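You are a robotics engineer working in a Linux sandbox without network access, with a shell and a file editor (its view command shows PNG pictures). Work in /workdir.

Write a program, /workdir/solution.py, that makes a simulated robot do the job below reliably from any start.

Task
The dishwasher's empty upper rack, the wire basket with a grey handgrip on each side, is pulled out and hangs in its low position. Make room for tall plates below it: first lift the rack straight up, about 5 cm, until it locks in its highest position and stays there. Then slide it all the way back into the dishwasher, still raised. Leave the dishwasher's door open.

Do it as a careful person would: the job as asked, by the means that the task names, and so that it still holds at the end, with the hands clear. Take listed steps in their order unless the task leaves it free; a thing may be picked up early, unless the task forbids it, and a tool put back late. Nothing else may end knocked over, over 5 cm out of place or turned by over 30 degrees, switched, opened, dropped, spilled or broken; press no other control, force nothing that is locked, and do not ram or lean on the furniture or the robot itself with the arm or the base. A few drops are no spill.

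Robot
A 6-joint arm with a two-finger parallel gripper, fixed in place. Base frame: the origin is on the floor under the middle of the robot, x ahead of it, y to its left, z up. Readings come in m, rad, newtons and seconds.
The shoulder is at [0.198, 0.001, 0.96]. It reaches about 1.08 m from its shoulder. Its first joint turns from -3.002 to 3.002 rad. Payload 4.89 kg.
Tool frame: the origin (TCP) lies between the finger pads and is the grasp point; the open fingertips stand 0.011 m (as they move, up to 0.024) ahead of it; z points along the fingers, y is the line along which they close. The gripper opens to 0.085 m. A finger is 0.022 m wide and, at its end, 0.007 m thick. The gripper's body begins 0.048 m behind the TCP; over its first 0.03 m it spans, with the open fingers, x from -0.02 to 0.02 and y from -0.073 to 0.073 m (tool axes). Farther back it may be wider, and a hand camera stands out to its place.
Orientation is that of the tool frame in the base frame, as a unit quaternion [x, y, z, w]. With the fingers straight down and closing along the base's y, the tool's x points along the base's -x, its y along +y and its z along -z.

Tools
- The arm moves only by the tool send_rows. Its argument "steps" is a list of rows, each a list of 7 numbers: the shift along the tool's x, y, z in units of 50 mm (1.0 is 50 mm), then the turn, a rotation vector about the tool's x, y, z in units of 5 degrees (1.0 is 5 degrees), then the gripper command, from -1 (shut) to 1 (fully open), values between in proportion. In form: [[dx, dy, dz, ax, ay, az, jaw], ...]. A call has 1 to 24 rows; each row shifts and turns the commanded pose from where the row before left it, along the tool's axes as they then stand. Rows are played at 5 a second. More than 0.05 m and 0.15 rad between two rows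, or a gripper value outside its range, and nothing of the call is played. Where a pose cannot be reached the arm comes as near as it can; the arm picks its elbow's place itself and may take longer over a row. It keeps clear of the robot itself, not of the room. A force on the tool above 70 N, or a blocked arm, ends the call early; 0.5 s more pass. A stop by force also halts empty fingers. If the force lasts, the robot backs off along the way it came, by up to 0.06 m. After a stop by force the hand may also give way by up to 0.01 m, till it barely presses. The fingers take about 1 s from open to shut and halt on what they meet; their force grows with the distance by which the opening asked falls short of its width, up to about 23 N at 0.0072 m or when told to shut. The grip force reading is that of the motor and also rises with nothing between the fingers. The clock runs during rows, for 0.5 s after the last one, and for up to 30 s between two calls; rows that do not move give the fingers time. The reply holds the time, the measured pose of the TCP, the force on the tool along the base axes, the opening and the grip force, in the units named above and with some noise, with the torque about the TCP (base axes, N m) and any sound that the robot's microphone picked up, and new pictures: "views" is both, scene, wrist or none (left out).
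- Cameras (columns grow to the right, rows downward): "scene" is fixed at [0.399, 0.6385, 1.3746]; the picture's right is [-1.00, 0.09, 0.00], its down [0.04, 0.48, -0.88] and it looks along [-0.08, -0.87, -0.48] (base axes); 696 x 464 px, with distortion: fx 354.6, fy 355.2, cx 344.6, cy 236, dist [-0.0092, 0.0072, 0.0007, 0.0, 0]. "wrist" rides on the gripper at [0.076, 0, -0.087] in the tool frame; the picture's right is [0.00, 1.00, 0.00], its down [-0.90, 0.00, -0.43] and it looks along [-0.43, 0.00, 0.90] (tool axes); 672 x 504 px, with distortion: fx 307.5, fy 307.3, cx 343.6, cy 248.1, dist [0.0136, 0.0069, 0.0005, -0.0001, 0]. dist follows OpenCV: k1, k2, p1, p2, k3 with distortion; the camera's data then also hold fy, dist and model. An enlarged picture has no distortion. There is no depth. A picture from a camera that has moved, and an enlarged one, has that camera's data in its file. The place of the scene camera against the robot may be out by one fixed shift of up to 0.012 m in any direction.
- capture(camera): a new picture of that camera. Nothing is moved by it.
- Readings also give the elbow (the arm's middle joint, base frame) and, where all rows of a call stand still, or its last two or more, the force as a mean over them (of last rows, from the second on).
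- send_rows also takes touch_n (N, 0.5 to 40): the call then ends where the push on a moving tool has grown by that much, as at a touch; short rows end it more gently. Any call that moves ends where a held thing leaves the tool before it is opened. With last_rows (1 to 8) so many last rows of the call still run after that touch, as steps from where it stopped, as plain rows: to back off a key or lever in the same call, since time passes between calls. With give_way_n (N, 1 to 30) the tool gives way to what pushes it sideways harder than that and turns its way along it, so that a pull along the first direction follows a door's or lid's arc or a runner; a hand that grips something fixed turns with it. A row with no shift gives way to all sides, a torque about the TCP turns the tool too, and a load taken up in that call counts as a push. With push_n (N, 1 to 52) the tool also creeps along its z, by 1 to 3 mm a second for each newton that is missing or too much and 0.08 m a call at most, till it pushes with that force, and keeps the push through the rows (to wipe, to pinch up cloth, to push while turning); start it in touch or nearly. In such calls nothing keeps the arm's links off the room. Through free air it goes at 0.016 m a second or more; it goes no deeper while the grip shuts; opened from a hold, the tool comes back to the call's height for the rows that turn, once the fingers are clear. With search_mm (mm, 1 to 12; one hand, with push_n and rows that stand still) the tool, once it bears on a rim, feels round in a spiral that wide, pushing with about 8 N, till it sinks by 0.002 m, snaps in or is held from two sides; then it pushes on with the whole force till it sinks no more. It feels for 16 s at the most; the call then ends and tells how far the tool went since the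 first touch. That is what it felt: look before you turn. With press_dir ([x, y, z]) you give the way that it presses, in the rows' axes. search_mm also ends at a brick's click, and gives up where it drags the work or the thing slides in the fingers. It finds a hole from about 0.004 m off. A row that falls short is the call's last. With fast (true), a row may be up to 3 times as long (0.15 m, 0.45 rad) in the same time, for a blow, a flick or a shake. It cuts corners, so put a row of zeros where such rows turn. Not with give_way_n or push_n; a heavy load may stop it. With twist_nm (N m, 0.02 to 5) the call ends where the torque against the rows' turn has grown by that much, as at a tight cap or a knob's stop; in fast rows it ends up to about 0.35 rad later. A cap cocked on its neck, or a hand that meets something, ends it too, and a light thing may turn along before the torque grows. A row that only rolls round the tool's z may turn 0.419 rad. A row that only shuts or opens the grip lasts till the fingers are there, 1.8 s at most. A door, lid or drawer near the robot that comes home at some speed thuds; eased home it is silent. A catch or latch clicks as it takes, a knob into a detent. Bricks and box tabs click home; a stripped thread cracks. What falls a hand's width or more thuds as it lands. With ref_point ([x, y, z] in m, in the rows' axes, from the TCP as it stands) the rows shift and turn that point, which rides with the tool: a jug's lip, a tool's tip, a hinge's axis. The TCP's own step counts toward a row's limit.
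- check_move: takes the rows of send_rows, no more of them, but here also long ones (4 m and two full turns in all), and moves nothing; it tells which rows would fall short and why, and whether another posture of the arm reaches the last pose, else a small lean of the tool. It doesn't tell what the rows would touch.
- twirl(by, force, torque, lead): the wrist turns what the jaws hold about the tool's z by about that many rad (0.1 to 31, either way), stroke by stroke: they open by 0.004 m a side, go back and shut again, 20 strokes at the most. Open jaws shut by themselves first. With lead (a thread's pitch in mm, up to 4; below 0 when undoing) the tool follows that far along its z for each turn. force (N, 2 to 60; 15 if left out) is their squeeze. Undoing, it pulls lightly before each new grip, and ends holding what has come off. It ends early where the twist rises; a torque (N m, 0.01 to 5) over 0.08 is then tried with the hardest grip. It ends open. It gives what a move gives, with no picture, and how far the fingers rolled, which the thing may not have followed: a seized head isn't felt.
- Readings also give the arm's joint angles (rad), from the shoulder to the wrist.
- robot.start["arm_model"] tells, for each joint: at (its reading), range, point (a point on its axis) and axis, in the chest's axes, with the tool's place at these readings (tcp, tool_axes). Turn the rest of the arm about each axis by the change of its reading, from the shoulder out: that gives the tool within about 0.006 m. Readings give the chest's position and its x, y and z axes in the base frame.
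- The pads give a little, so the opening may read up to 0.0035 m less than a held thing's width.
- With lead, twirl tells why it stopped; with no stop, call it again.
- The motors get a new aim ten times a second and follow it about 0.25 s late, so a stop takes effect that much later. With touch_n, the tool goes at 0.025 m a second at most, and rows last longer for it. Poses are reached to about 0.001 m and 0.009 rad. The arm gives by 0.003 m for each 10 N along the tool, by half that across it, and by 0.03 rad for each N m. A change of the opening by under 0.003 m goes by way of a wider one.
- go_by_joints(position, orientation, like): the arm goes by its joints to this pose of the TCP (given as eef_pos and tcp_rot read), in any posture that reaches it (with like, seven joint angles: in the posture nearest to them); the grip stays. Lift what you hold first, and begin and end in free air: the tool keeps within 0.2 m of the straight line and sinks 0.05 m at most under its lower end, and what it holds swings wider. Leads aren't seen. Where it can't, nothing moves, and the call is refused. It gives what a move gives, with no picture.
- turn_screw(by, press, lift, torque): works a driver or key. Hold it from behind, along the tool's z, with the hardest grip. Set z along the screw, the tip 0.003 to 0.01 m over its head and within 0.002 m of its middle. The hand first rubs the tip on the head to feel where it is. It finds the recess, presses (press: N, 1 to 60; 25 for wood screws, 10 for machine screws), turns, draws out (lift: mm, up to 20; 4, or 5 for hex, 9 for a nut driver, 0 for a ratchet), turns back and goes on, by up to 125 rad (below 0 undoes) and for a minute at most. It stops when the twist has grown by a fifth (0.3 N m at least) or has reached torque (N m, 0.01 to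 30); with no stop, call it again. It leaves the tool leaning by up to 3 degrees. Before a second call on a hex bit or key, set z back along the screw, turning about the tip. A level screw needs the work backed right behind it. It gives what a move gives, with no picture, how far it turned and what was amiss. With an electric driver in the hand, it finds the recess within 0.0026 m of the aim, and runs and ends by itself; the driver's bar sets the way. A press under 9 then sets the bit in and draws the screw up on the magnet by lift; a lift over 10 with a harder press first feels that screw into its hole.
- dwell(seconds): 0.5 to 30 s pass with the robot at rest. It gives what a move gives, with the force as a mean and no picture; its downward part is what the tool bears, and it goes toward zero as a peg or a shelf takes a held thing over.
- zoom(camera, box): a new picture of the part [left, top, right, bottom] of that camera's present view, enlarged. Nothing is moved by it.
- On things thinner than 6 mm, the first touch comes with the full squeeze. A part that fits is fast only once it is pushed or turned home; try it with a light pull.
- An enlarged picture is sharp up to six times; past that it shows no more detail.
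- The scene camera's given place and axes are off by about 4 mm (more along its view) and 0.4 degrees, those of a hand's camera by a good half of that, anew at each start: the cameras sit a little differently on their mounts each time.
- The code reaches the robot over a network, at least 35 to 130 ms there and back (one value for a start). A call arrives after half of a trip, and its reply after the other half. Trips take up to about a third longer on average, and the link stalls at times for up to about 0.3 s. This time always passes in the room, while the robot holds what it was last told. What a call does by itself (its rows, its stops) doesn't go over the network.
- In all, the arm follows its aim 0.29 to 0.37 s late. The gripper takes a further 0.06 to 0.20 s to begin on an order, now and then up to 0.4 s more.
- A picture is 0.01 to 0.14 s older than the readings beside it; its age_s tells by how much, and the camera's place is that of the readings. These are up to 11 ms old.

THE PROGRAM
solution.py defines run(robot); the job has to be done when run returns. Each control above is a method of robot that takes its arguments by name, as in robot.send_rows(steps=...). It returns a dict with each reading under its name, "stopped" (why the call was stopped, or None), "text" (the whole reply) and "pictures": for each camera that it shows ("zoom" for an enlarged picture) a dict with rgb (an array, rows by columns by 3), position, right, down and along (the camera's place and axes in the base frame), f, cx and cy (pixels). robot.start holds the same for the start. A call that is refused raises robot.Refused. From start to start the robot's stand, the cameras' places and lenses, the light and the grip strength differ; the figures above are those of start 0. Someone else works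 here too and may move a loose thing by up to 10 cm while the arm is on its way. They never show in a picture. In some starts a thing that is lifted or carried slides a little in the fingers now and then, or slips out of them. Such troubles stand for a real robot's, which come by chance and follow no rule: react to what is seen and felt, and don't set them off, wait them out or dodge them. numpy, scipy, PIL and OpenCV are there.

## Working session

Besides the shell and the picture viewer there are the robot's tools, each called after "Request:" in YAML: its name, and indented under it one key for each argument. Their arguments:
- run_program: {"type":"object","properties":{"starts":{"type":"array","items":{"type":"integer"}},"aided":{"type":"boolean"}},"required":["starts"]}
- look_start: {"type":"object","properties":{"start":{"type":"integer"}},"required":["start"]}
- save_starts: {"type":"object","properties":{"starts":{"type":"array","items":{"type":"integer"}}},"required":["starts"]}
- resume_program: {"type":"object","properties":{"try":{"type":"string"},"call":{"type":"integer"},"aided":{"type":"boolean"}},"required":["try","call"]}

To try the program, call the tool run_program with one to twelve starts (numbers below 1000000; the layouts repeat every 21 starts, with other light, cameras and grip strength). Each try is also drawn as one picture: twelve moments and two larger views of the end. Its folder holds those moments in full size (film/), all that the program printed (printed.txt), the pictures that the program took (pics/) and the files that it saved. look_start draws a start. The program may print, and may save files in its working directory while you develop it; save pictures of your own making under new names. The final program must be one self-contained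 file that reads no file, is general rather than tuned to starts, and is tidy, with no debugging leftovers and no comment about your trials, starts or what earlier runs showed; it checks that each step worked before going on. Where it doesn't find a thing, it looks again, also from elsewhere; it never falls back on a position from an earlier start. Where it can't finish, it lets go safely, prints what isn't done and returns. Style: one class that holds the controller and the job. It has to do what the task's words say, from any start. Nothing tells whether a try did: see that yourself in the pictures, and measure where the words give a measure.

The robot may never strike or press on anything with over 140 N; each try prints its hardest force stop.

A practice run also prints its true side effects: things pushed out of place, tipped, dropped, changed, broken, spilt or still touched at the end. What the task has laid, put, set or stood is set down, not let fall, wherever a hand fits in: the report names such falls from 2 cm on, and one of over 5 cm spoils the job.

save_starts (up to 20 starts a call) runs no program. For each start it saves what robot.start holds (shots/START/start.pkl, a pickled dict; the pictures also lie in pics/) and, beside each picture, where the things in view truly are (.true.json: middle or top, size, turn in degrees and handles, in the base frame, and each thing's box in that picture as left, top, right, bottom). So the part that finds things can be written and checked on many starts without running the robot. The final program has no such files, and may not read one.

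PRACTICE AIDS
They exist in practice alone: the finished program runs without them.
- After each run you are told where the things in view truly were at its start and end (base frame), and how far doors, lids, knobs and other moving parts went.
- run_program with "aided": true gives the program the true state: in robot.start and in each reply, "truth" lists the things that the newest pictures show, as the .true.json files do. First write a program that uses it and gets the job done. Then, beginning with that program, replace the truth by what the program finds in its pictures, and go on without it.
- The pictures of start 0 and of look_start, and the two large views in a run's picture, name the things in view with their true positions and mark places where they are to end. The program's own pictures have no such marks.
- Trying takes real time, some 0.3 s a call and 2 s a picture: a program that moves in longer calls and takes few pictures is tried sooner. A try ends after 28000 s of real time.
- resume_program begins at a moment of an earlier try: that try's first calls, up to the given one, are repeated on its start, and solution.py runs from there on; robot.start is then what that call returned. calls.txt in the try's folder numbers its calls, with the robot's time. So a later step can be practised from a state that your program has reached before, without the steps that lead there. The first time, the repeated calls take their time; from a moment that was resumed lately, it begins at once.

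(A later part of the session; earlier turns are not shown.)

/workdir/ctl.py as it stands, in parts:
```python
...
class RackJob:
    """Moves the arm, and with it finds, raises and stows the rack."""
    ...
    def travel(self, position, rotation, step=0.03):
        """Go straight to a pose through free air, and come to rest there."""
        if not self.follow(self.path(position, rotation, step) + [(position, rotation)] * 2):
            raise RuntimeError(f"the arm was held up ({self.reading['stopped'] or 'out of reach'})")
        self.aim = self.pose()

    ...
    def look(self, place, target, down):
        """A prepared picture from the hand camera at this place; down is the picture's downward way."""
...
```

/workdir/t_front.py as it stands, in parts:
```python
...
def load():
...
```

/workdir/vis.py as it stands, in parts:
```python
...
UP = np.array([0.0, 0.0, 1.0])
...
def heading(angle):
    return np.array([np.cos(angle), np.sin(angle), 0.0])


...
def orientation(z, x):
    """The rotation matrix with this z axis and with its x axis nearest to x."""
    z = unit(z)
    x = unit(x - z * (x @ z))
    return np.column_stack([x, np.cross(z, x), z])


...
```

Request:
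run_program:
  starts: [101,102,103,104,105,106,107,108,109,110,111,112]

```text
start 101: the program ran to its end; ended at 93 s after 27 calls; force stops 0; side effects: none; picture: runs/009_start101/film.png
truly, at the start (base frame, m): upper rack middle [0.537, -0.474, 0.612], slid to 0.055 (shut 0.0, open 0.055); upper rack carriage middle [0.555, -0.646, 0.602], slid to 0.505 (shut 0.0, open 0.505); right rack release button middle [0.381, -0.666, 0.685], slid to -0.0 (shut 0.0, open 0.003); right folding tine row middle [0.521, -0.653, 0.58], turned to 68.0 degrees (shut 0.0, open 68.0); upper spray arm middle [0.56, -0.489, 0.511], turned to 0.0 degrees (shut 0.0, open 360.0)
truly, at the end (base frame, m): upper rack middle [0.895, -0.831, 0.667], slid to 0.0004 (shut 0.0, open 0.055); upper rack carriage middle [0.912, -1.003, 0.602], slid to -0.0 (shut 0.0, open 0.505)
truly, parts that move: upper rack slides from 0 (shut) to 55 (open) mm: 55 at the start, 0.4 to 55 on the way, 0.4 at the end; upper rack carriage slides from 0 (shut) to 505 (open) mm: 505 at the start, -0 to 505 on the way, -0 at the end; right rack release button slides from 0 (shut) to 3 (open) mm: -0 at the start, -0 to -0 on the way, -0 at the end; right folding tine row turns from 0 (shut) to 68 (open) degrees: 68 at the start, 68 to 68 on the way, 68 at the end; upper spray arm turns from 0 (shut) to 360 (open) degrees: 0 at the start, 0 to 0 on the way, 0 at the end; kitchen unit cupboard door turns from 0 (shut) to 94 (open) degrees: 0 at the start, 0 to 0 on the way, 0 at the end; telescopic rail slides from 0 (shut) to 252 (open) mm: 252.5 at the start, -0 to 252.5 on the way, -0 at the end; left folding tine row turns from 0 (shut) to 68 (open) degrees: 0 at the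 start, 0 to 0 on the way, 0 at the end
The rack stands 55 mm higher than at first.
The rack went in by 502 mm, to its end stop.
Done: the rack is locked in its highest position and is all the way in.

start 102: the program ran to its end; ended at 94 s after 29 calls; force stops 0; side effects: none; picture: runs/009_start102/film.png
truly, at the start (base frame, m): upper rack middle [0.644, -0.367, 0.612], slid to 0.055 (shut 0.0, open 0.055); upper rack carriage middle [0.661, -0.54, 0.602], slid to 0.505 (shut 0.0, open 0.505)
truly, at the end (base frame, m): upper rack middle [1.001, -0.724, 0.667], slid to 0.0004 (shut 0.0, open 0.055); upper rack carriage middle [1.018, -0.897, 0.602], slid to -0.0 (shut 0.0, open 0.505)
truly, parts that move: upper rack slides from 0 (shut) to 55 (open) mm: 55 at the start, 0.1 to 55 on the way, 0.4 at the end; upper rack carriage slides from 0 (shut) to 505 (open) mm: 505 at the start, -0 to 505 on the way, -0 at the end; right rack release button slides from 0 (shut) to 3 (open) mm: -0 at the start, -0 to -0 on the way, -0 at the end; right folding tine row turns from 0 (shut) to 68 (open) degrees: 68 at the start, 68 to 68 on the way, 68 at the end; kitchen unit cupboard door turns from 0 (shut) to 94 (open) degrees: 0 at the start, 0 to 0 on the way, 0 at the end; upper spray arm turns from 0 (shut) to 360 (open) degrees: 0 at the start, 0 to 0 on the way, 0 at the end; left folding tine row turns from 0 (shut) to 68 (open) degrees: 0 at the start, 0 to 0 on the way, 0 at the end; telescopic rail slides from 0 (shut) to 252 (open) mm: 252.5 at the start, -0 to 252.5 on the way, -0 at the end
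The rack stands 55 mm higher than at first.
The rack went in by 506 mm, to its end stop.
Done: the rack is locked in its highest position and is all the way in.

start 103: the program ran to its end; ended at 97 s after 31 calls; force stops 0; side effects: none; picture: runs/009_start103/film.png
truly, at the start (base frame, m): upper rack middle [0.403, 0.608, 0.612], slid to 0.055 (shut 0.0, open 0.055); upper rack carriage middle [0.575, 0.625, 0.602], slid to 0.505 (shut 0.0, open 0.505); right rack release button middle [0.595, 0.452, 0.685], slid to -0.0 (shut 0.0, open 0.003)
truly, at the end (base frame, m): upper rack middle [0.76, 0.965, 0.667], slid to 0.0004 (shut 0.0, open 0.055); upper rack carriage middle [0.932, 0.982, 0.602], slid to -0.0 (shut 0.0, open 0.505)
truly, parts that move: upper rack slides from 0 (shut) to 55 (open) mm: 55 at the start, 0.4 to 55 on the way, 0.4 at the end; upper rack carriage slides from 0 (shut) to 505 (open) mm: 505 at the start, -0 to 505 on the way, -0 at the end; right rack release button slides from 0 (shut) to 3 (open) mm: -0 at the start, -0 to -0 on the way, -0 at the end; right folding tine row turns from 0 (shut) to 68 (open) degrees: 68 at the start, 68 to 68 on the way, 68 at the end; kitchen unit cupboard door turns from 0 (shut) to 94 (open) degrees: 0 at the start, 0 to 0 on the way, 0 at the end; upper spray arm turns from 0 (shut) to 360 (open) degrees: 0 at the start, 0 to 0 on the way, 0 at the end; left folding tine row turns from 0 (shut) to 68 (open) degrees: 0 at the start, 0 to 0 on the way, 0 at the end; telescopic rail slides from 0 (shut) to 252 (open) mm: 252.5 at the start, -0 to 252.5 on the way, -0 at the end
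The rack stands 54 mm higher than at first.
The rack went in by 503 mm, to its end stop.
Done: the rack is locked in its highest position and is all the way in.

start 104: the program ran to its end; ended at 100 s after 31 calls; force stops 0; side effects: none; picture: runs/009_start104/film.png
truly, at the start (base frame, m): upper rack middle [0.537, -0.474, 0.612], slid to 0.055 (shut 0.0, open 0.055); upper rack carriage middle [0.555, -0.646, 0.602], slid to 0.505 (shut 0.0, open 0.505); left rack release button middle [0.739, -0.308, 0.685], slid to -0.0 (shut 0.0, open 0.003)
truly, at the end (base frame, m): upper rack middle [0.895, -0.831, 0.667], slid to 0.0004 (shut 0.0, open 0.055); upper rack carriage middle [0.912, -1.003, 0.602], slid to -0.0 (shut 0.0, open 0.505)
truly, parts that move: upper rack slides from 0 (shut) to 55 (open) mm: 55 at the start, 0.3 to 55 on the way, 0.4 at the end; upper rack carriage slides from 0 (shut) to 505 (open) mm: 505 at the start, -0 to 505 on the way, -0 at the end; left rack release button slides from 0 (shut) to 3 (open) mm: -0 at the start, -0 to -0 on the way, -0 at the end; right rack release button slides from 0 (shut) to 3 (open) mm: -0 at the start, -0 to -0 on the way, -0 at the end; right folding tine row turns from 0 (shut) to 68 (open) degrees: 68 at the start, 68 to 68 on the way, 68 at the end; kitchen unit cupboard door turns from 0 (shut) to 94 (open) degrees: 0 at the start, 0 to 0 on the way, 0 at the end; upper spray arm turns from 0 (shut) to 360 (open) degrees: 0 at the start, 0 to 0 on the way, -0 at the end; left folding tine row turns from 0 (shut) to 68 (open) degrees: 0 at the start, 0 to 0 on the way, 0 at the end
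The rack stands 55 mm higher than at first.
The rack went in by 506 mm, to its end stop.
Done: the rack is locked in its highest position and is all the way in.

start 105: the program ran to its end; ended at 94 s after 29 calls; force stops 0; side effects: none; picture: runs/009_start105/film.png
truly, at the start (base frame, m): upper rack middle [0.644, -0.367, 0.612], slid to 0.055 (shut 0.0, open 0.055); upper rack carriage middle [0.661, -0.54, 0.602], slid to 0.505 (shut 0.0, open 0.505); right rack release button middle [0.487, -0.56, 0.685], slid to -0.0 (shut 0.0, open 0.003); right folding tine row middle [0.628, -0.547, 0.58], turned to 68.0 degrees (shut 0.0, open 68.0)
truly, at the end (base frame, m): upper rack middle [1.001, -0.724, 0.667], slid to 0.0004 (shut 0.0, open 0.055); upper rack carriage middle [1.018, -0.897, 0.602], slid to -0.0 (shut 0.0, open 0.505)
truly, parts that move: upper rack slides from 0 (shut) to 55 (open) mm: 55 at the start, 0 to 55 on the way, 0.4 at the end; upper rack carriage slides from 0 (shut) to 505 (open) mm: 505 at the start, -0 to 505 on the way, -0 at the end; right rack release button slides from 0 (shut) to 3 (open) mm: -0 at the start, -0 to -0 on the way, -0 at the end; right folding tine row turns from 0 (shut) to 68 (open) degrees: 68 at the start, 68 to 68 on the way, 68 at the end; kitchen unit cupboard door turns from 0 (shut) to 94 (open) degrees: 0 at the start, 0 to 0 on the way, 0 at the end; upper spray arm turns from 0 (shut) to 360 (open) degrees: 0 at the start, 0 to 0 on the way, 0 at the end; left folding tine row turns from 0 (shut) to 68 (open) degrees: 0 at the start, 0 to 0 on the way, 0 at the end; telescopic rail slides from 0 (shut) to 252 (open) mm: 252.5 at the start, -0 to 252.5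 on the way, -0 at the end
The rack stands 55 mm higher than at first.
The rack went in by 507 mm, to its end stop.
Done: the rack is locked in its highest position and is all the way in.

start 106: the program ran to its end; ended at 98 s after 29 calls; force stops 0; side effects: none; picture: runs/009_start106/film.png
truly, at the start (base frame, m): upper rack middle [0.403, 0.608, 0.612], slid to 0.055 (shut 0.0, open 0.055); upper rack carriage middle [0.575, 0.625, 0.602], slid to 0.505 (shut 0.0, open 0.505); left rack release button middle [0.237, 0.81, 0.685], slid to -0.0 (shut 0.0, open 0.003)
truly, at the end (base frame, m): upper rack middle [0.76, 0.965, 0.667], slid to 0.0004 (shut 0.0, open 0.055); upper rack carriage middle [0.932, 0.982, 0.602], slid to -0.0 (shut 0.0, open 0.505)
truly, parts that move: upper rack slides from 0 (shut) to 55 (open) mm: 55 at the start, 0.1 to 55 on the way, 0.4 at the end; upper rack carriage slides from 0 (shut) to 505 (open) mm: 505 at the start, -0 to 505 on the way, -0 at the end; left rack release button slides from 0 (shut) to 3 (open) mm: -0 at the start, -0 to -0 on the way, -0 at the end; right rack release button slides from 0 (shut) to 3 (open) mm: -0 at the start, -0 to -0 on the way, -0 at the end; right folding tine row turns from 0 (shut) to 68 (open) degrees: 68 at the start, 68 to 68 on the way, 68 at the end; kitchen unit cupboard door turns from 0 (shut) to 94 (open) degrees: 0 at the start, 0 to 0 on the way, 0 at the end; upper spray arm turns from 0 (shut) to 360 (open) degrees: 0 at the start, 0 to 0 on the way, 0 at the end; left folding tine row turns from 0 (shut) to 68 (open) degrees: 0 at the start, 0 to 0 on the way, 0 at the end
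The rack stands 55 mm higher than at first.
The rack went in by 505 mm, to its end stop.
Done: the rack is locked in its highest position and is all the way in.

start 107: the program ran to its end; ended at 6 s after 3 calls; force stops 0; side effects: none; picture: runs/009_start107/film.png
truly, at the start (base frame, m): upper rack middle [0.538, -0.473, 0.612], slid to 0.055 (shut 0.0, open 0.055); upper rack carriage middle [0.555, -0.646, 0.602], slid to 0.505 (shut 0.0, open 0.505); right rack release button middle [0.381, -0.666, 0.685], slid to -0.0 (shut 0.0, open 0.003)
truly, at the end (base frame, m): upper rack middle [0.538, -0.473, 0.612], slid to 0.055 (shut 0.0, open 0.055); upper rack carriage middle [0.555, -0.646, 0.602], slid to 0.505 (shut 0.0, open 0.505)
truly, parts that move: upper rack slides from 0 (shut) to 55 (open) mm: 55 at the start, 55 to 55 on the way, 55 at the end; upper rack carriage slides from 0 (shut) to 505 (open) mm: 505 at the start, 505 to 505 on the way, 505 at the end; right rack release button slides from 0 (shut) to 3 (open) mm: -0 at the start, -0 to -0 on the way, -0 at the end
Not done: raising the rack and sliding the rack in, because the arm was held up (out of reach).

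start 108: the program ran to its end; ended at 98 s after 29 calls; force stops 0; side effects: none; picture: runs/009_start108/film.png
truly, at the start (base frame, m): upper rack middle [0.644, -0.367, 0.612], slid to 0.055 (shut 0.0, open 0.055); upper rack carriage middle [0.661, -0.54, 0.602], slid to 0.505 (shut 0.0, open 0.505); right rack release button middle [0.487, -0.56, 0.685], slid to -0.0 (shut 0.0, open 0.003)
truly, at the end (base frame, m): upper rack middle [1.001, -0.724, 0.667], slid to 0.0004 (shut 0.0, open 0.055); upper rack carriage middle [1.018, -0.897, 0.602], slid to -0.0 (shut 0.0, open 0.505)
truly, parts that move: upper rack slides from 0 (shut) to 55 (open) mm: 55 at the start, 0 to 55 on the way, 0.4 at the end; upper rack carriage slides from 0 (shut) to 505 (open) mm: 505 at the start, -0 to 505 on the way, -0 at the end; right rack release button slides from 0 (shut) to 3 (open) mm: -0 at the start, -0 to -0 on the way, -0 at the end; right folding tine row turns from 0 (shut) to 68 (open) degrees: 68 at the start, 68 to 68 on the way, 68 at the end; kitchen unit cupboard door turns from 0 (shut) to 94 (open) degrees: 0 at the start, 0 to 0 on the way, 0 at the end; upper spray arm turns from 0 (shut) to 360 (open) degrees: 0 at the start, 0 to 0 on the way, 0 at the end; left folding tine row turns from 0 (shut) to 68 (open) degrees: 0 at the start, 0 to 0 on the way, 0 at the end; telescopic rail slides from 0 (shut) to 252 (open) mm: 252.5 at the start, -0 to 252.5 on the way, -0 at the end
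The rack stands 55 mm higher than at first.
The rack went in by 503 mm, to its end stop.
Done: the rack is locked in its highest position and is all the way in.

start 109: the program ran to its end; ended at 101 s after 33 calls; force stops 0; side effects: none; picture: runs/009_start109/film.png
truly, at the start (base frame, m): upper rack middle [0.403, 0.608, 0.612], slid to 0.055 (shut 0.0, open 0.055); upper rack carriage middle [0.575, 0.625, 0.602], slid to 0.505 (shut 0.0, open 0.505); right rack release button middle [0.595, 0.452, 0.685], slid to -0.0 (shut 0.0, open 0.003)
truly, at the end (base frame, m): upper rack middle [0.759, 0.966, 0.667], slid to 0.0004 (shut 0.0, open 0.055); upper rack carriage middle [0.932, 0.983, 0.602], slid to -0.0 (shut 0.0, open 0.505)
truly, parts that move: upper rack slides from 0 (shut) to 55 (open) mm: 55 at the start, 0 to 55 on the way, 0.4 at the end; upper rack carriage slides from 0 (shut) to 505 (open) mm: 505 at the start, -0 to 505 on the way, -0 at the end; right rack release button slides from 0 (shut) to 3 (open) mm: -0 at the start, -0 to -0 on the way, -0 at the end; right folding tine row turns from 0 (shut) to 68 (open) degrees: 68 at the start, 68 to 68 on the way, 68 at the end; kitchen unit cupboard door turns from 0 (shut) to 94 (open) degrees: 0 at the start, 0 to 0 on the way, 0 at the end; upper spray arm turns from 0 (shut) to 360 (open) degrees: 0 at the start, 0 to 0 on the way, 0 at the end; left folding tine row turns from 0 (shut) to 68 (open) degrees: 0 at the start, 0 to 0 on the way, 0 at the end; telescopic rail slides from 0 (shut) to 252 (open) mm: 252.5 at the start, -0 to 252.5 on the way, -0 at the end
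The rack stands 55 mm higher than at first.
The rack went in by 503 mm, to its end stop.
Done: the rack is locked in its highest position and is all the way in.

start 110: the program ran to its end; ended at 99 s after 31 calls; force stops 0; side effects: none; picture: runs/009_start110/film.png
truly, at the start (base frame, m): upper rack middle [0.538, -0.473, 0.612], slid to 0.055 (shut 0.0, open 0.055); upper rack carriage middle [0.555, -0.646, 0.602], slid to 0.505 (shut 0.0, open 0.505); right rack release button middle [0.381, -0.666, 0.685], slid to -0.0 (shut 0.0, open 0.003); right folding tine row middle [0.522, -0.653, 0.58], turned to 68.0 degrees (shut 0.0, open 68.0)
truly, at the end (base frame, m): upper rack middle [0.895, -0.83, 0.667], slid to 0.0004 (shut 0.0, open 0.055); upper rack carriage middle [0.912, -1.003, 0.602], slid to -0.0 (shut 0.0, open 0.505)
truly, parts that move: upper rack slides from 0 (shut) to 55 (open) mm: 55 at the start, 0 to 55 on the way, 0.4 at the end; upper rack carriage slides from 0 (shut) to 505 (open) mm: 505 at the start, -0 to 505 on the way, -0 at the end; right rack release button slides from 0 (shut) to 3 (open) mm: -0 at the start, -0 to -0 on the way, -0 at the end; right folding tine row turns from 0 (shut) to 68 (open) degrees: 68 at the start, 68 to 68 on the way, 68 at the end; kitchen unit cupboard door turns from 0 (shut) to 94 (open) degrees: 0 at the start, 0 to 0 on the way, 0 at the end; upper spray arm turns from 0 (shut) to 360 (open) degrees: 0 at the start, 0 to 0 on the way, 0 at the end; telescopic rail slides from 0 (shut) to 252 (open) mm: 252.5 at the start, -0 to 252.5 on the way, -0 at the end; left folding tine row turns from 0 (shut) to 68 (open) degrees: 0 at the start, 0 to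 0 on the way, 0 at the end
The rack stands 55 mm higher than at first.
The rack went in by 503 mm, to its end stop.
Done: the rack is locked in its highest position and is all the way in.

start 111: the program ran to its end; ended at 97 s after 31 calls; force stops 0; side effects: none; picture: runs/009_start111/film.png
truly, at the start (base frame, m): upper rack middle [0.644, -0.367, 0.612], slid to 0.055 (shut 0.0, open 0.055); upper rack carriage middle [0.661, -0.54, 0.602], slid to 0.505 (shut 0.0, open 0.505); left rack release button middle [0.846, -0.201, 0.685], slid to -0.0 (shut 0.0, open 0.003)
truly, at the end (base frame, m): upper rack middle [1.001, -0.724, 0.667], slid to 0.0004 (shut 0.0, open 0.055); upper rack carriage middle [1.018, -0.897, 0.602], slid to -0.0 (shut 0.0, open 0.505)
truly, parts that move: upper rack slides from 0 (shut) to 55 (open) mm: 55 at the start, 0 to 55 on the way, 0.4 at the end; upper rack carriage slides from 0 (shut) to 505 (open) mm: 505 at the start, -0 to 505 on the way, -0 at the end; left rack release button slides from 0 (shut) to 3 (open) mm: -0 at the start, -0 to -0 on the way, -0 at the end; right rack release button slides from 0 (shut) to 3 (open) mm: -0 at the start, -0 to -0 on the way, -0 at the end; right folding tine row turns from 0 (shut) to 68 (open) degrees: 68 at the start, 68 to 68 on the way, 68 at the end; kitchen unit cupboard door turns from 0 (shut) to 94 (open) degrees: 0 at the start, 0 to 0 on the way, 0 at the end; upper spray arm turns from 0 (shut) to 360 (open) degrees: 0 at the start, 0 to 0 on the way, 0 at the end; left folding tine row turns from 0 (shut) to 68 (open) degrees: 0 at the start, 0 to 0 on the way, 0 at the end
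The rack stands 55 mm higher than at first.
The rack went in by 505 mm, to its end stop.
Done: the rack is locked in its highest position and is all the way in.

start 112: the program ran to its end; ended at 98 s after 31 calls; force stops 0; side effects: none; picture: runs/009_start112/film.png
truly, at the start (base frame, m): upper rack middle [0.403, 0.608, 0.612], slid to 0.055 (shut 0.0, open 0.055); upper rack carriage middle [0.575, 0.625, 0.602], slid to 0.505 (shut 0.0, open 0.505); left rack release button middle [0.237, 0.81, 0.685], slid to -0.0 (shut 0.0, open 0.003)
truly, at the end (base frame, m): upper rack middle [0.76, 0.965, 0.667], slid to 0.0004 (shut 0.0, open 0.055); upper rack carriage middle [0.932, 0.982, 0.602], slid to -0.0 (shut 0.0, open 0.505)
truly, parts that move: upper rack slides from 0 (shut) to 55 (open) mm: 55 at the start, 0 to 55 on the way, 0.4 at the end; upper rack carriage slides from 0 (shut) to 505 (open) mm: 505 at the start, -0 to 505 on the way, -0 at the end; left rack release button slides from 0 (shut) to 3 (open) mm: -0 at the start, -0 to -0 on the way, -0 at the end; right rack release button slides from 0 (shut) to 3 (open) mm: -0 at the start, -0 to -0 on the way, -0 at the end; right folding tine row turns from 0 (shut) to 68 (open) degrees: 68 at the start, 68 to 68 on the way, 68 at the end; kitchen unit cupboard door turns from 0 (shut) to 94 (open) degrees: 0 at the start, 0 to 0 on the way, 0 at the end; upper spray arm turns from 0 (shut) to 360 (open) degrees: 0 at the start, 0 to 0 on the way, 0 at the end; left folding tine row turns from 0 (shut) to 68 (open) degrees: 0 at the start, 0 to 0 on the way, 0 at the end
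The rack stands 54 mm higher than at first.
The rack went in by 503 mm, to its end stop.
Done: the rack is locked in its highest position and is all the way in.
```

```bash
cd /workdir && cat runs/009_start107/log.txt | cut -c1-700; cat runs/009_start107/calls.txt | cut -c1-300; ls runs/009_start107; for d in runs/009_*; do echo $d $(grep cand $d/q.txt | awk '{print $2}') $(grep front $d/q.txt | cut -d' ' -f2,7-); done
```

```text
1 send n10  t2.7 p[0.1001, -0.4327, 1.1601] f[-0.06, 0.73, 0.56] op0.085 gf0.1 []
2 send n17  t5.2 p[0.1024, -0.4428, 1.2252] f[-0.2, 0.3, 0.0] op0.085 gf0.0 ["out of reach, approached as far as the arm can: row 9 (row 9: the arm would meet the robot's body; short by 0.005 m and 0.07 rad)"]
3 send n9 15 t6.2 p[0.1025, -0.4428, 1.2251] f[1.1, 0.4, 0.2] op0.085 gf0.0 ["out of reach, approached as far as the arm can: row 1 (row 1: the arm would meet the robot's body; short by 0.009 m and 0.0 rad)"]
1 2.7 s send_rows
2 5.2 s send_rows
3 6.2 s send_rows
calls.txt
film
film.png
log.txt
pics
printed.txt
q.txt
solution.py
runs/009_start101 0.715 0.662 0.689 0.842 [0.0, -1.0, 3.0]
runs/009_start102 0.739 0.658 0.689 0.882 [-7.0, -1.0, -0.0]
runs/009_start103 0.842 0.830 0.812 0.779 [-2.0, 1.0, 0.0]
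runs/009_start104 0.819 0.694 0.703 0.849 [-1.0, -0.0, -1.0]
runs/009_start105 0.799 0.769 0.829 0.852 [-4.0, -2.0, -0.0]
runs/009_start106 0.760 0.671 0.666 0.873 [-12.0, -4.0, 1.0]
runs/009_start107
runs/009_start108 0.791 0.715 0.829 0.766 [-3.0, -1.0, 4.0]
runs/009_start109 0.346 0.844 0.815 0.831 0.851 [1.0, -1.0, 3.0]
runs/009_start110 0.749 0.707 0.661 0.839 [3.0, 0.0, -0.0]
runs/009_start111 0.686 0.756 0.808 0.825 [-6.0, -0.0, 2.0]
runs/009_start112 0.824 0.815 0.812 0.854 [-1.0, 2.0, 2.0]
```

View /workdir/runs/009_start107/film.png

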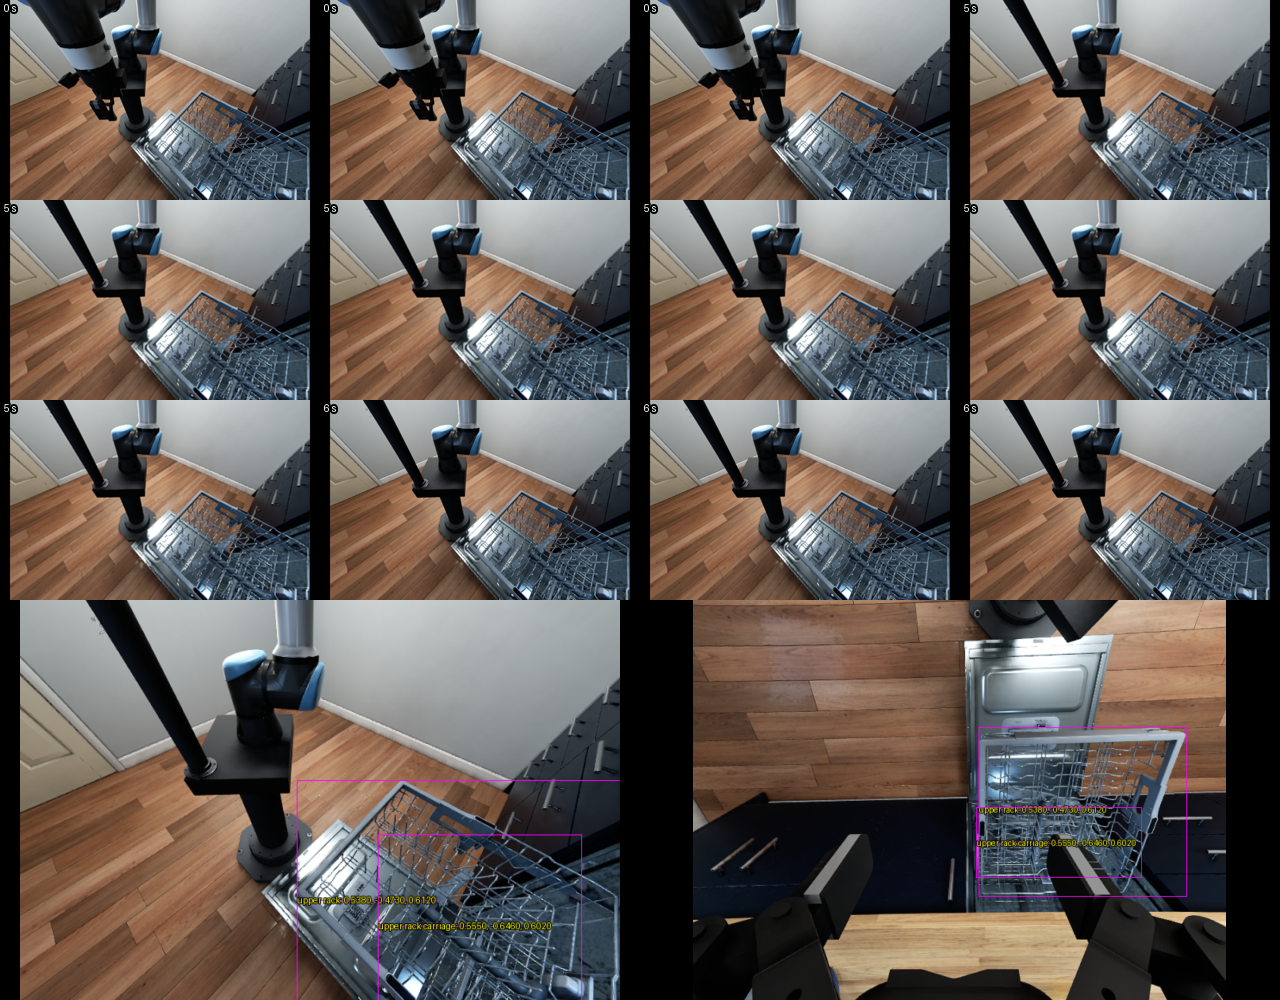

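Request:
save_starts:
  starts: [107,101,104,110]

```text
shots/107: start.pkl, pics/000_scene.true.json, pics/000_wrist.true.json
shots/101: start.pkl, pics/000_scene.true.json, pics/000_wrist.true.json
shots/104: start.pkl, pics/000_scene.true.json, pics/000_wrist.true.json
shots/110: start.pkl, pics/000_scene.true.json, pics/000_wrist.true.json
```

```bash
cd /workdir && cat > t_mast.py <<'EOF'
import pickle,glob,numpy as np,sys
for s in sorted(int(d.split('/')[1]) for d in glob.glob('shots/*')):
    if s<int(sys.argv[1]): continue
    S=pickle.load(open('shots/%d/start.pkl'%s,'rb'))
    b=np.array(S['arm_model']['point'][0])*[1,1,0]; c=np.array(S['pictures']['scene']['position']); p=np.array(S['eef_pos'])
    br=lambda q: np.degrees(np.arctan2(*(q-b)[1::-1])); rr=lambda q: np.hypot(*(q-b)[:2])
    print(s,'ACB'[s%3],'base',np.round(S['arm_model']['point'][0],3),'cam',np.round(c,2),'b%4.0f r%.2f'%(br(c),rr(c)),'tcp b%4.0f r%.2f z%.2f'%(br(p),rr(p),p[2]),np.round(S['joint angles'],1))
EOF
python t_mast.py 0; python - <<'EOF'
import pickle
S=pickle.load(open('/workdir/shots/107/start.pkl','rb'))
print(S.keys()); print(S['text']); print(S['arm_model'])
EOF
```

```text
0 A base [0.06 0.   0.  ] cam [0.4  0.64 1.37] b  62 r0.72 tcp b -73 r0.46 z0.88 [-1.6  0.1  0.   2.2  2.3  1.6 -1.6]
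1 C base [0.06 0.   0.  ] cam [ 0.22 -0.49  1.21] b -72 r0.52 tcp b  97 r0.59 z0.95 [1.5 0.3 0.  1.7 2.  1.6 1.5]
2 B base [0.06 0.   0.  ] cam [ 0.06 -0.5   1.21] b -90 r0.50 tcp b -18 r0.43 z0.88 [-0.6  0.   0.   2.3  2.3  1.6 -0.6]
3 A base [0.06 0.   0.  ] cam [0.22 0.49 1.21] b  72 r0.52 tcp b -19 r0.45 z0.89 [-0.6  0.1  0.   2.2  2.3  1.6 -0.6]
4 C base [0.06 0.   0.  ] cam [ 0.22 -0.49  1.37] b -72 r0.52 tcp b  44 r0.59 z0.94 [0.5 0.3 0.  1.8 2.1 1.6 0.5]
5 B base [0.06 0.   0.  ] cam [0.4  0.49 1.21] b  55 r0.60 tcp b -71 r0.58 z0.88 [-1.5  0.4  0.   1.9  2.2  1.6 -1.5]
6 A base [0.06 0.   0.  ] cam [0.4  0.49 1.37] b  55 r0.60 tcp b -73 r0.57 z0.96 [-1.5  0.2  0.   1.8  2.   1.6 -1.5]
7 C base [0.06 0.   0.  ] cam [ 0.4  -0.49  1.37] b -56 r0.59 tcp b  78 r0.62 z0.95 [1.1 0.4 0.  1.6 2.  1.6 1.1]
8 B base [0.06 0.   0.  ] cam [ 0.22 -0.64  1.21] b -76 r0.66 tcp b -87 r0.52 z0.94 [-1.8  0.2  0.   1.9  2.1  1.6 -1.8]
9 A base [0.06 0.   0.  ] cam [ 0.4  -0.65  1.37] b -62 r0.73 tcp b -90 r0.53 z0.89 [-1.8  0.2  0.   2.   2.2  1.6 -1.8]
10 C base [0.06 0.   0.  ] cam [ 0.41 -0.49  1.21] b -55 r0.60 tcp b  21 r0.50 z0.91 [0.1 0.2 0.  2.  2.2 1.6 0.1]
11 B base [0.06 0.   0.  ] cam [ 0.22 -0.65  1.21] b -76 r0.67 tcp b -94 r0.57 z0.87 [-1.9  0.4  0.   1.9  2.3  1.6 -1.9]
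12 A base [0.06 0.   0.  ] cam [ 0.06 -0.5   1.21] b -90 r0.50 tcp b -27 r0.50 z0.88 [-0.7  0.2  0.   2.1  2.3  1.6 -0.7]
13 C base [0.06 0.   0.  ] cam [ 0.39 -0.64  1.21] b -63 r0.72 tcp b  76 r0.44 z0.89 [1.  0.  0.  2.2 2.3 1.6 1. ]
14 B base [0.06 0.   0.  ] cam [ 0.22 -0.65  1.21] b -76 r0.67 tcp b -89 r0.53 z0.86 [-1.8  0.3  0.   2.   2.3  1.6 -1.8]
15 A base [0.06 0.   0.  ] cam [0.22 0.49 1.37] b  72 r0.52 tcp b   7 r0.55 z0.97 [-0.1  0.2  0.   1.8  2.   1.6 -0.1]
16 C base [0.06 0.   0.  ] cam [ 0.4  -0.64  1.22] b -62 r0.72 tcp b  61 r0.50 z0.94 [0.8 0.1 0.  2.  2.1 1.6 0.8]
17 B base [0.06 0.   0.  ] cam [ 0.06 -0.5   1.21] b -90 r0.50 tcp b -44 r0.44 z0.91 [-1.1  0.   0.   2.2  2.2  1.6 -1.1]
18 A base [0.06 0.   0.  ] cam [0.22 0.49 1.37] b  72 r0.52 tcp b   5 r0.57 z0.97 [-0.2  0.2  0.   1.8  2.   1.6 -0.2]
19 C base [0.06 0.   0.  ] cam [ 0.4  -0.64  1.21] b -62 r0.72 tcp b  55 r0.45 z0.92 [0.7 0.  0.  2.2 2.2 1.6 0.7]
101 B base [0.06 0.   0.  ] cam [0.4  0.64 1.22] b  62 r0.72 tcp b -64 r0.60 z0.88 [-1.3  0.4  0.   1.8  2.2  1.6 -1.3]
104 B base [0.06 0.   0.  ] cam [0.41 0.64 1.21] b  62 r0.73 tcp b -36 r0.49 z0.96 [-0.9  0.   0.   2.   2.   1.6 -0.9]
107 B base [0.06 0.   0.  ] cam [ 0.22 -0.64  1.21] b -76 r0.66 tcp b -85 r0.44 z0.94 [-1.8 -0.1  0.   2.2  2.1  1.6 -1.8]
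110 B base [0.06 0.   0.  ] cam [0.41 0.64 1.21] b  62 r0.73 tcp b -65 r0.57 z0.94 [-1.4  0.3  0.   1.8  2.1  1.6 -1.4]
dict_keys(['stopped', 'text', 'time', 'eef_pos', 'tcp_rot', 'contact_force', 'moment', 'opening', 'grip_force', 'joint angles', 'elbow', 'chest position', 'chest axes', 'pictures', 'arm_model'])
time: 0.0
eef_pos: [0.1016, -0.4342, 0.9408]
tcp_rot: [0.0, 1.0, 0.0, 0.0]
contact_force: [-0.6, -0.1, 0.1]
moment: [0.02, 0.03, 0.03]
opening: 0.085
grip_force: 0.0
joint angles: [-1.789, -0.051, 0.0, 2.161, 2.112, 1.571, -1.787]
elbow: [0.0725, 0.0202, 1.3852]
chest position: [0.0003, -0.0001, 0.9601]
chest axes: [[1.0, 0.0002, 0.0], [-0.0002, 1.0, 0.0], [0.0, 0.0, 1.0]]
{'at': [-1.78809, -0.04974, 0.0, 2.16072, 2.11115, 1.57045, -1.78774], 'range': [[-2.96706, 2.96706], [-1.65806, 1.95477], [0.0, 0.0], [0.03491, 2.86234], [-1.15192, 4.76475], [-2.96706, 2.96706], [-3.05433, 3.05433]], 'point': [[0.06, 0.0, 0.0], [0.1948, -0.0298, 0.0], [0.1948, -0.0298, 0.0], [0.0714, 0.0191, 0.4245], [-0.0011, -0.3092, 0.2229], [0.1229, -0.3365, 0.2229], [0.1014, -0.4342, 0.1229]], 'axis': [[0.0, 0.0, 1.0], [0.9765, -0.2156, 0.0], [0.0, 0.0, 0.0], [0.9765, -0.2156, 0.0], [-0.9765, 0.2156, 0.0], [0.2156, 0.9765, -0.0003], [0.0003, -0.0003, -1.0]], 'slides': [False, False, False, False, False, False, False], 'tcp': [0.1014, -0.4343, -0.0191], 'tool_axes': [[-1.0, 0.0004, -0.0003], [0.0004, 1.0, -0.0003], [0.0003, -0.0003, -1.0]]}
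```

Request:
look_start:
  start: 107

```text
time: 0.0
eef_pos: [0.1016, -0.4342, 0.9408]
tcp_rot: [0.0, 1.0, 0.0, 0.0]
contact_force: [-0.6, -0.1, 0.1]
moment: [0.02, 0.03, 0.03]
opening: 0.085
grip_force: 0.0
joint angles: [-1.789, -0.051, 0.0, 2.161, 2.112, 1.571, -1.787]
elbow: [0.0725, 0.0202, 1.3852]
chest position: [0.0003, -0.0001, 0.9601]
chest axes: [[1.0, 0.0002, 0.0], [-0.0002, 1.0, 0.0], [0.0, 0.0, 1.0]]
pictures: runs/011_start107/pics/000_scene.png, runs/011_start107/pics/000_wrist.png
```

View /workdir/runs/011_start107/pics/000_scene.png

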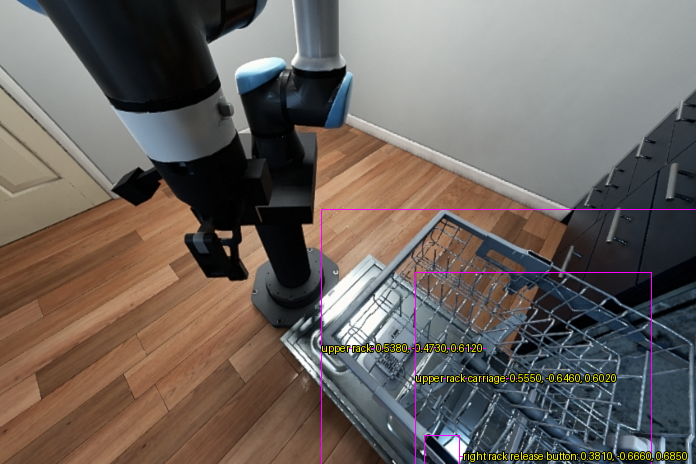

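Request:
save_starts:
  starts: [200,201,202,203,204,205,206,207,208,209,210,211,212,213,214,215,216,217,218,219]

```text
shots/200: start.pkl, pics/000_scene.true.json, pics/000_wrist.true.json
shots/201: start.pkl, pics/000_scene.true.json, pics/000_wrist.true.json
shots/202: start.pkl, pics/000_scene.true.json, pics/000_wrist.true.json
shots/203: start.pkl, pics/000_scene.true.json, pics/000_wrist.true.json
shots/204: start.pkl, pics/000_scene.true.json, pics/000_wrist.true.json
shots/205: start.pkl, pics/000_scene.true.json, pics/000_wrist.true.json
shots/206: start.pkl, pics/000_scene.true.json, pics/000_wrist.true.json
shots/207: start.pkl, pics/000_scene.true.json, pics/000_wrist.true.json
shots/208: start.pkl, pics/000_scene.true.json, pics/000_wrist.true.json
shots/209: start.pkl, pics/000_scene.true.json, pics/000_wrist.true.json
shots/210: start.pkl, pics/000_scene.true.json, pics/000_wrist.true.json
shots/211: start.pkl, pics/000_scene.true.json, pics/000_wrist.true.json
shots/212: start.pkl, pics/000_scene.true.json, pics/000_wrist.true.json
shots/213: start.pkl, pics/000_scene.true.json, pics/000_wrist.true.json
shots/214: start.pkl, pics/000_scene.true.json, pics/000_wrist.true.json
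shots/215: start.pkl, pics/000_scene.true.json, pics/000_wrist.true.json
shots/216: start.pkl, pics/000_scene.true.json, pics/000_wrist.true.json
shots/217: start.pkl, pics/000_scene.true.json, pics/000_wrist.true.json
shots/218: start.pkl, pics/000_scene.true.json, pics/000_wrist.true.json
shots/219: start.pkl, pics/000_scene.true.json, pics/000_wrist.true.json
```

Request:
save_starts:
  starts: [220,221,222,223,224,225,226,227,228,229,230,231,232,233,234,235,236,237,238,239]

```text
shots/220: start.pkl, pics/000_scene.true.json, pics/000_wrist.true.json
shots/221: start.pkl, pics/000_scene.true.json, pics/000_wrist.true.json
shots/222: start.pkl, pics/000_scene.true.json, pics/000_wrist.true.json
shots/223: start.pkl, pics/000_scene.true.json, pics/000_wrist.true.json
shots/224: start.pkl, pics/000_scene.true.json, pics/000_wrist.true.json
shots/225: start.pkl, pics/000_scene.true.json, pics/000_wrist.true.json
shots/226: start.pkl, pics/000_scene.true.json, pics/000_wrist.true.json
shots/227: start.pkl, pics/000_scene.true.json, pics/000_wrist.true.json
shots/228: start.pkl, pics/000_scene.true.json, pics/000_wrist.true.json
shots/229: start.pkl, pics/000_scene.true.json, pics/000_wrist.true.json
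shots/230: start.pkl, pics/000_scene.true.json, pics/000_wrist.true.json
shots/231: start.pkl, pics/000_scene.true.json, pics/000_wrist.true.json
shots/232: start.pkl, pics/000_scene.true.json, pics/000_wrist.true.json
shots/233: start.pkl, pics/000_scene.true.json, pics/000_wrist.true.json
shots/234: start.pkl, pics/000_scene.true.json, pics/000_wrist.true.json
shots/235: start.pkl, pics/000_scene.true.json, pics/000_wrist.true.json
shots/236: start.pkl, pics/000_scene.true.json, pics/000_wrist.true.json
shots/237: start.pkl, pics/000_scene.true.json, pics/000_wrist.true.json
shots/238: start.pkl, pics/000_scene.true.json, pics/000_wrist.true.json
shots/239: start.pkl, pics/000_scene.true.json, pics/000_wrist.true.json
```

```bash
cd /workdir && python t_mast.py 200 | cut -d' ' -f1,2,9- | cut -c1-100; cat > t_mont.py <<'EOF'
import cv2,numpy as np,pickle
ims=[]
for s in (2,8,9,11,12,14,0,3,13):
    S=pickle.load(open('shots/%d/start.pkl'%s,'rb')); im=cv2.resize(S['pictures']['scene']['rgb'][:,:,::-1],(464,309)); cv2.putText(im,str(s),(5,20),0,0.7,(0,255,255),2); ims.append(im)
cv2.imwrite('m1.png',np.vstack([np.hstack(ims[i:i+3]) for i in (0,3,6)]))
EOF
python t_mont.py
```

```text
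200 B  ] cam [0.22 0.49 1.21] b  72 r0.51 tcp b -94 r0.60 z0.90 [-1.9  0.4  0.   1.8  2.2  1.6 -1.9]
201 A  ] cam [0.23 0.49 1.22] b  71 r0.52 tcp b -90 r0.55 z0.94 [-1.8  0.2  0.   1.9  2.1  1.6 -1.8]
202 C  ] cam [ 0.4  -0.49  1.21] b -55 r0.60 tcp b  53 r0.45 z0.95 [ 0.6 -0.   0.   2.1  2.1  1.6  0
203 B  ] cam [ 0.06 -0.5   1.21] b -90 r0.50 tcp b  -8 r0.39 z0.95 [-0.5 -0.2  0.   2.3  2.1  1.6 -0
204 A  ] cam [0.4  0.49 1.37] b  55 r0.60 tcp b -59 r0.48 z0.86 [-1.3  0.2  0.   2.1  2.3  1.6 -1.3]
205 C  ] cam [ 0.4  -0.64  1.21] b -62 r0.72 tcp b  41 r0.42 z0.93 [ 0.4 -0.1  0.   2.2  2.2  1.6  0
206 B  ] cam [0.39 0.64 1.22] b  62 r0.72 tcp b -41 r0.43 z0.94 [-1.  -0.1  0.   2.2  2.1  1.6 -1. ]
207 A  ] cam [ 0.06 -0.49  1.21] b -90 r0.49 tcp b -28 r0.39 z0.89 [-0.8 -0.1  0.   2.3  2.3  1.6 -0
208 C  ] cam [ 0.4  -0.64  1.22] b -62 r0.72 tcp b  54 r0.44 z0.95 [ 0.6 -0.   0.   2.1  2.1  1.6  0
209 B  ] cam [ 0.06 -0.5   1.21] b -90 r0.50 tcp b -25 r0.53 z0.87 [-0.7  0.3  0.   2.   2.3  1.6 -0
210 A  ] cam [0.22 0.49 1.21] b  72 r0.51 tcp b -30 r0.57 z0.89 [-0.8  0.3  0.   1.9  2.2  1.6 -0.8]
211 C  ] cam [0.06 0.5  1.21] b  90 r0.50 tcp b   3 r0.43 z0.89 [-0.3  0.   0.   2.2  2.3  1.6 -0.3]
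212 B  ] cam [0.4  0.49 1.21] b  55 r0.60 tcp b -74 r0.42 z0.95 [-1.6 -0.1  0.   2.2  2.1  1.6 -1.6]
213 A  ] cam [0.4  0.64 1.37] b  62 r0.73 tcp b -68 r0.49 z0.90 [-1.5  0.1  0.   2.1  2.2  1.6 -1.5]
214 C  ] cam [0.06 0.5  1.21] b  90 r0.50 tcp b  52 r0.39 z0.90 [ 0.6 -0.1  0.   2.3  2.2  1.6  0.6]
215 B  ] cam [0.4  0.49 1.21] b  55 r0.60 tcp b -16 r0.58 z0.88 [-0.5  0.4  0.   1.8  2.2  1.6 -0.5]
216 A  ] cam [0.4  0.64 1.37] b  62 r0.72 tcp b -74 r0.57 z0.92 [-1.5  0.3  0.   1.8  2.1  1.6 -1.5]
217 C  ] cam [ 0.4  -0.64  1.22] b -62 r0.72 tcp b  17 r0.54 z0.90 [0.  0.3 0.  2.  2.2 1.6 0. ]
218 B  ] cam [0.4  0.64 1.22] b  62 r0.72 tcp b -39 r0.57 z0.97 [-0.9  0.2  0.   1.8  2.   1.6 -0.9]
219 A  ] cam [ 0.06 -0.5   1.21] b -90 r0.50 tcp b -34 r0.45 z0.96 [-0.9 -0.   0.   2.1  2.1  1.6 -0
220 C  ] cam [ 0.4  -0.49  1.38] b -55 r0.60 tcp b  95 r0.46 z0.97 [ 1.4 -0.   0.   2.1  2.   1.6  1
221 B  ] cam [0.4  0.49 1.37] b  55 r0.60 tcp b -77 r0.46 z0.96 [-1.6 -0.   0.   2.1  2.1  1.6 -1.6]
222 A  ] cam [0.4  0.49 1.37] b  55 r0.60 tcp b -83 r0.49 z0.96 [-1.7  0.   0.   2.   2.1  1.6 -1.7]
223 C  ] cam [ 0.4  -0.49  1.37] b -55 r0.60 tcp b  92 r0.55 z0.94 [1.4 0.2 0.  1.9 2.1 1.6 1.4]
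224 B  ] cam [ 0.06 -0.49  1.21] b -90 r0.49 tcp b -11 r0.46 z0.87 [-0.5  0.1  0.   2.2  2.3  1.6 -0
225 A  ] cam [0.23 0.64 1.37] b  75 r0.66 tcp b   4 r0.39 z0.97 [-0.3 -0.2  0.   2.2  2.   1.6 -0.3]
226 C  ] cam [ 0.4  -0.49  1.21] b -55 r0.60 tcp b  69 r0.54 z0.88 [1.  0.3 0.  2.  2.3 1.6 1. ]
227 B  ] cam [0.22 0.49 1.21] b  72 r0.51 tcp b -94 r0.60 z0.92 [-1.9  0.4  0.   1.7  2.1  1.6 -1.9]
228 A  ] cam [ 0.4  -0.64  1.21] b -62 r0.73 tcp b -64 r0.55 z0.95 [-1.4  0.2  0.   1.8  2.1  1.6 -1
229 C  ] cam [ 0.41 -0.49  1.38] b -55 r0.60 tcp b  78 r0.47 z0.93 [1.1 0.  0.  2.1 2.1 1.6 1.1]
230 B  ] cam [0.22 0.64 1.37] b  76 r0.66 tcp b -95 r0.50 z0.88 [-1.9  0.2  0.   2.1  2.3  1.6 -1.9]
231 A  ] cam [ 0.06 -0.5   1.21] b -90 r0.50 tcp b  -2 r0.58 z0.93 [-0.3  0.3  0.   1.8  2.1  1.6 -0
232 C  ] cam [ 0.39 -0.49  1.21] b -56 r0.59 tcp b  97 r0.57 z0.97 [1.5 0.2 0.  1.8 2.  1.6 1.5]
233 B  ] cam [0.41 0.64 1.22] b  62 r0.73 tcp b -64 r0.51 z0.89 [-1.4  0.2  0.   2.   2.2  1.6 -1.4]
234 A  ] cam [0.23 0.64 1.38] b  75 r0.66 tcp b  -6 r0.43 z0.95 [-0.4 -0.1  0.   2.2  2.1  1.6 -0.4]
235 C  ] cam [ 0.22 -0.49  1.22] b -72 r0.51 tcp b  53 r0.46 z0.90 [0.6 0.1 0.  2.2 2.2 1.6 0.6]
236 B  ] cam [0.22 0.64 1.22] b  76 r0.66 tcp b -94 r0.65 z0.96 [-1.8  0.4  0.   1.5  2.   1.6 -1.8]
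237 A  ] cam [0.22 0.64 1.21] b  76 r0.66 tcp b -88 r0.58 z0.95 [-1.8  0.3  0.   1.8  2.1  1.6 -1.8]
238 C  ] cam [ 0.4  -0.64  1.21] b -62 r0.72 tcp b  60 r0.54 z0.88 [0.8 0.3 0.  2.  2.3 1.6 0.8]
239 B  ] cam [0.41 0.49 1.21] b  55 r0.60 tcp b -46 r0.52 z0.87 [-1.1  0.3  0.   2.   2.3  1.6 -1.1]
```

View /workdir/m1.png

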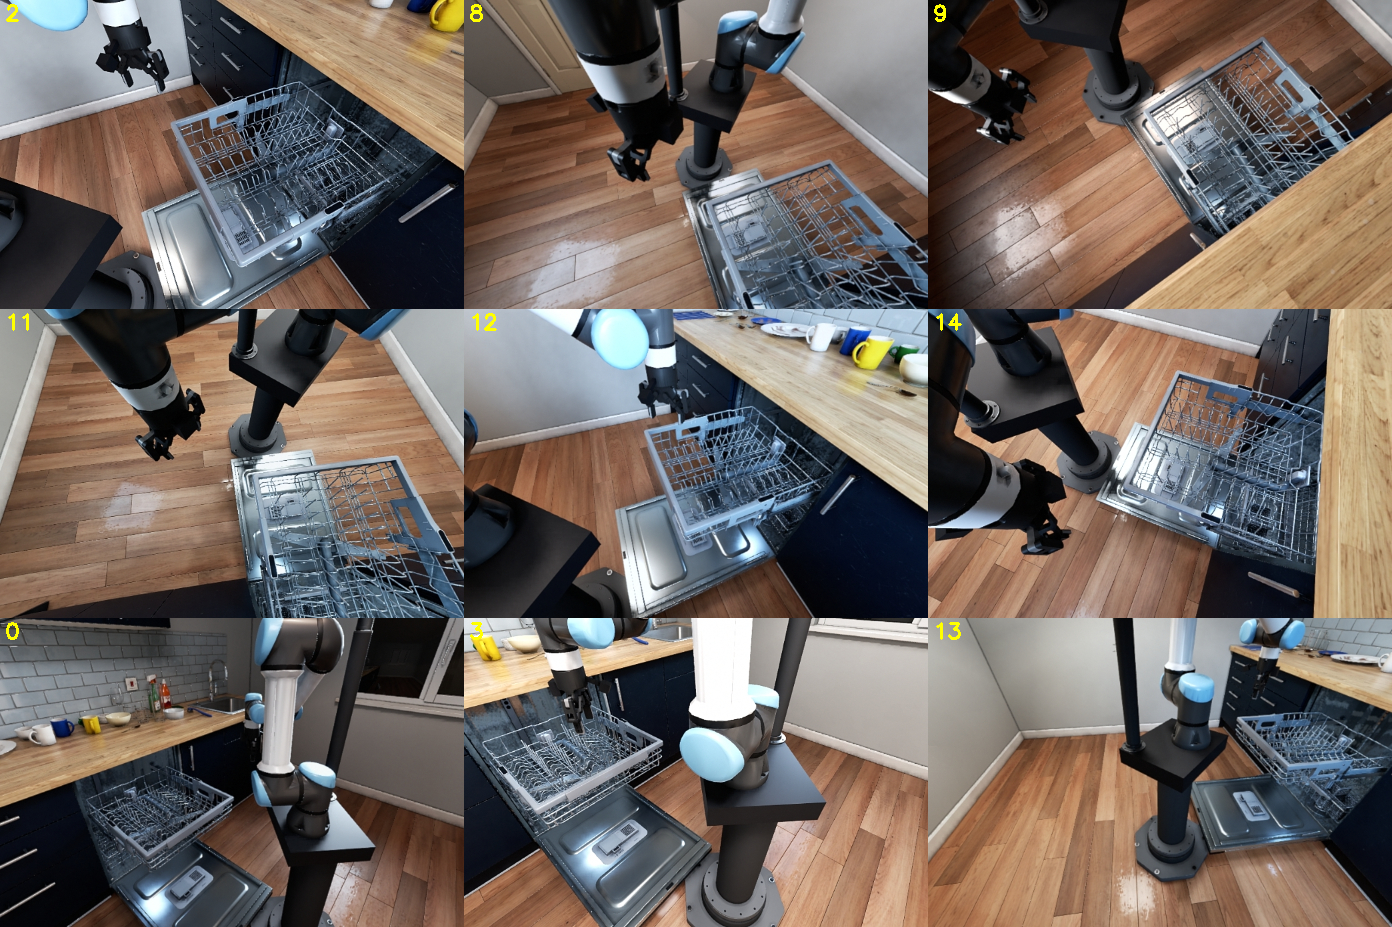

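```bash
cd /workdir && cp solution.py dev_prev.py && cat vis.py ctl.py > solution.py && cat >> solution.py <<'EOF'

def run(robot):
    j=RackJob(robot)
    cam=np.array(robot.start['pictures']['scene']['position'])
    p,R=j.aim
    b0=np.arctan2(*(p-j.base)[1::-1]); s=np.sign(cam[1])
    for b in np.linspace(b0,-s*0.2,6)[1:]:
        j.travel(j.base+0.45*heading(b)+0.98*UP,orientation(-UP,-heading(b)))
    j.travel(np.array([0.62,-s*0.15,1.15]),j.aim[1])
    tgt=(cam+np.array([-0.1,s*0.15,1.5]))/2
    for place in ([0.8,-s*0.1,1.2],[0.85,s*0.2,1.25]):
        place=np.array(place)
        try:
            j.look(place,tgt,-UP)
        except RuntimeError as e:
            print(e,j.reading['text'][-300:]); robot.capture(camera='wrist')
EOF
```

```text
(no output)
```

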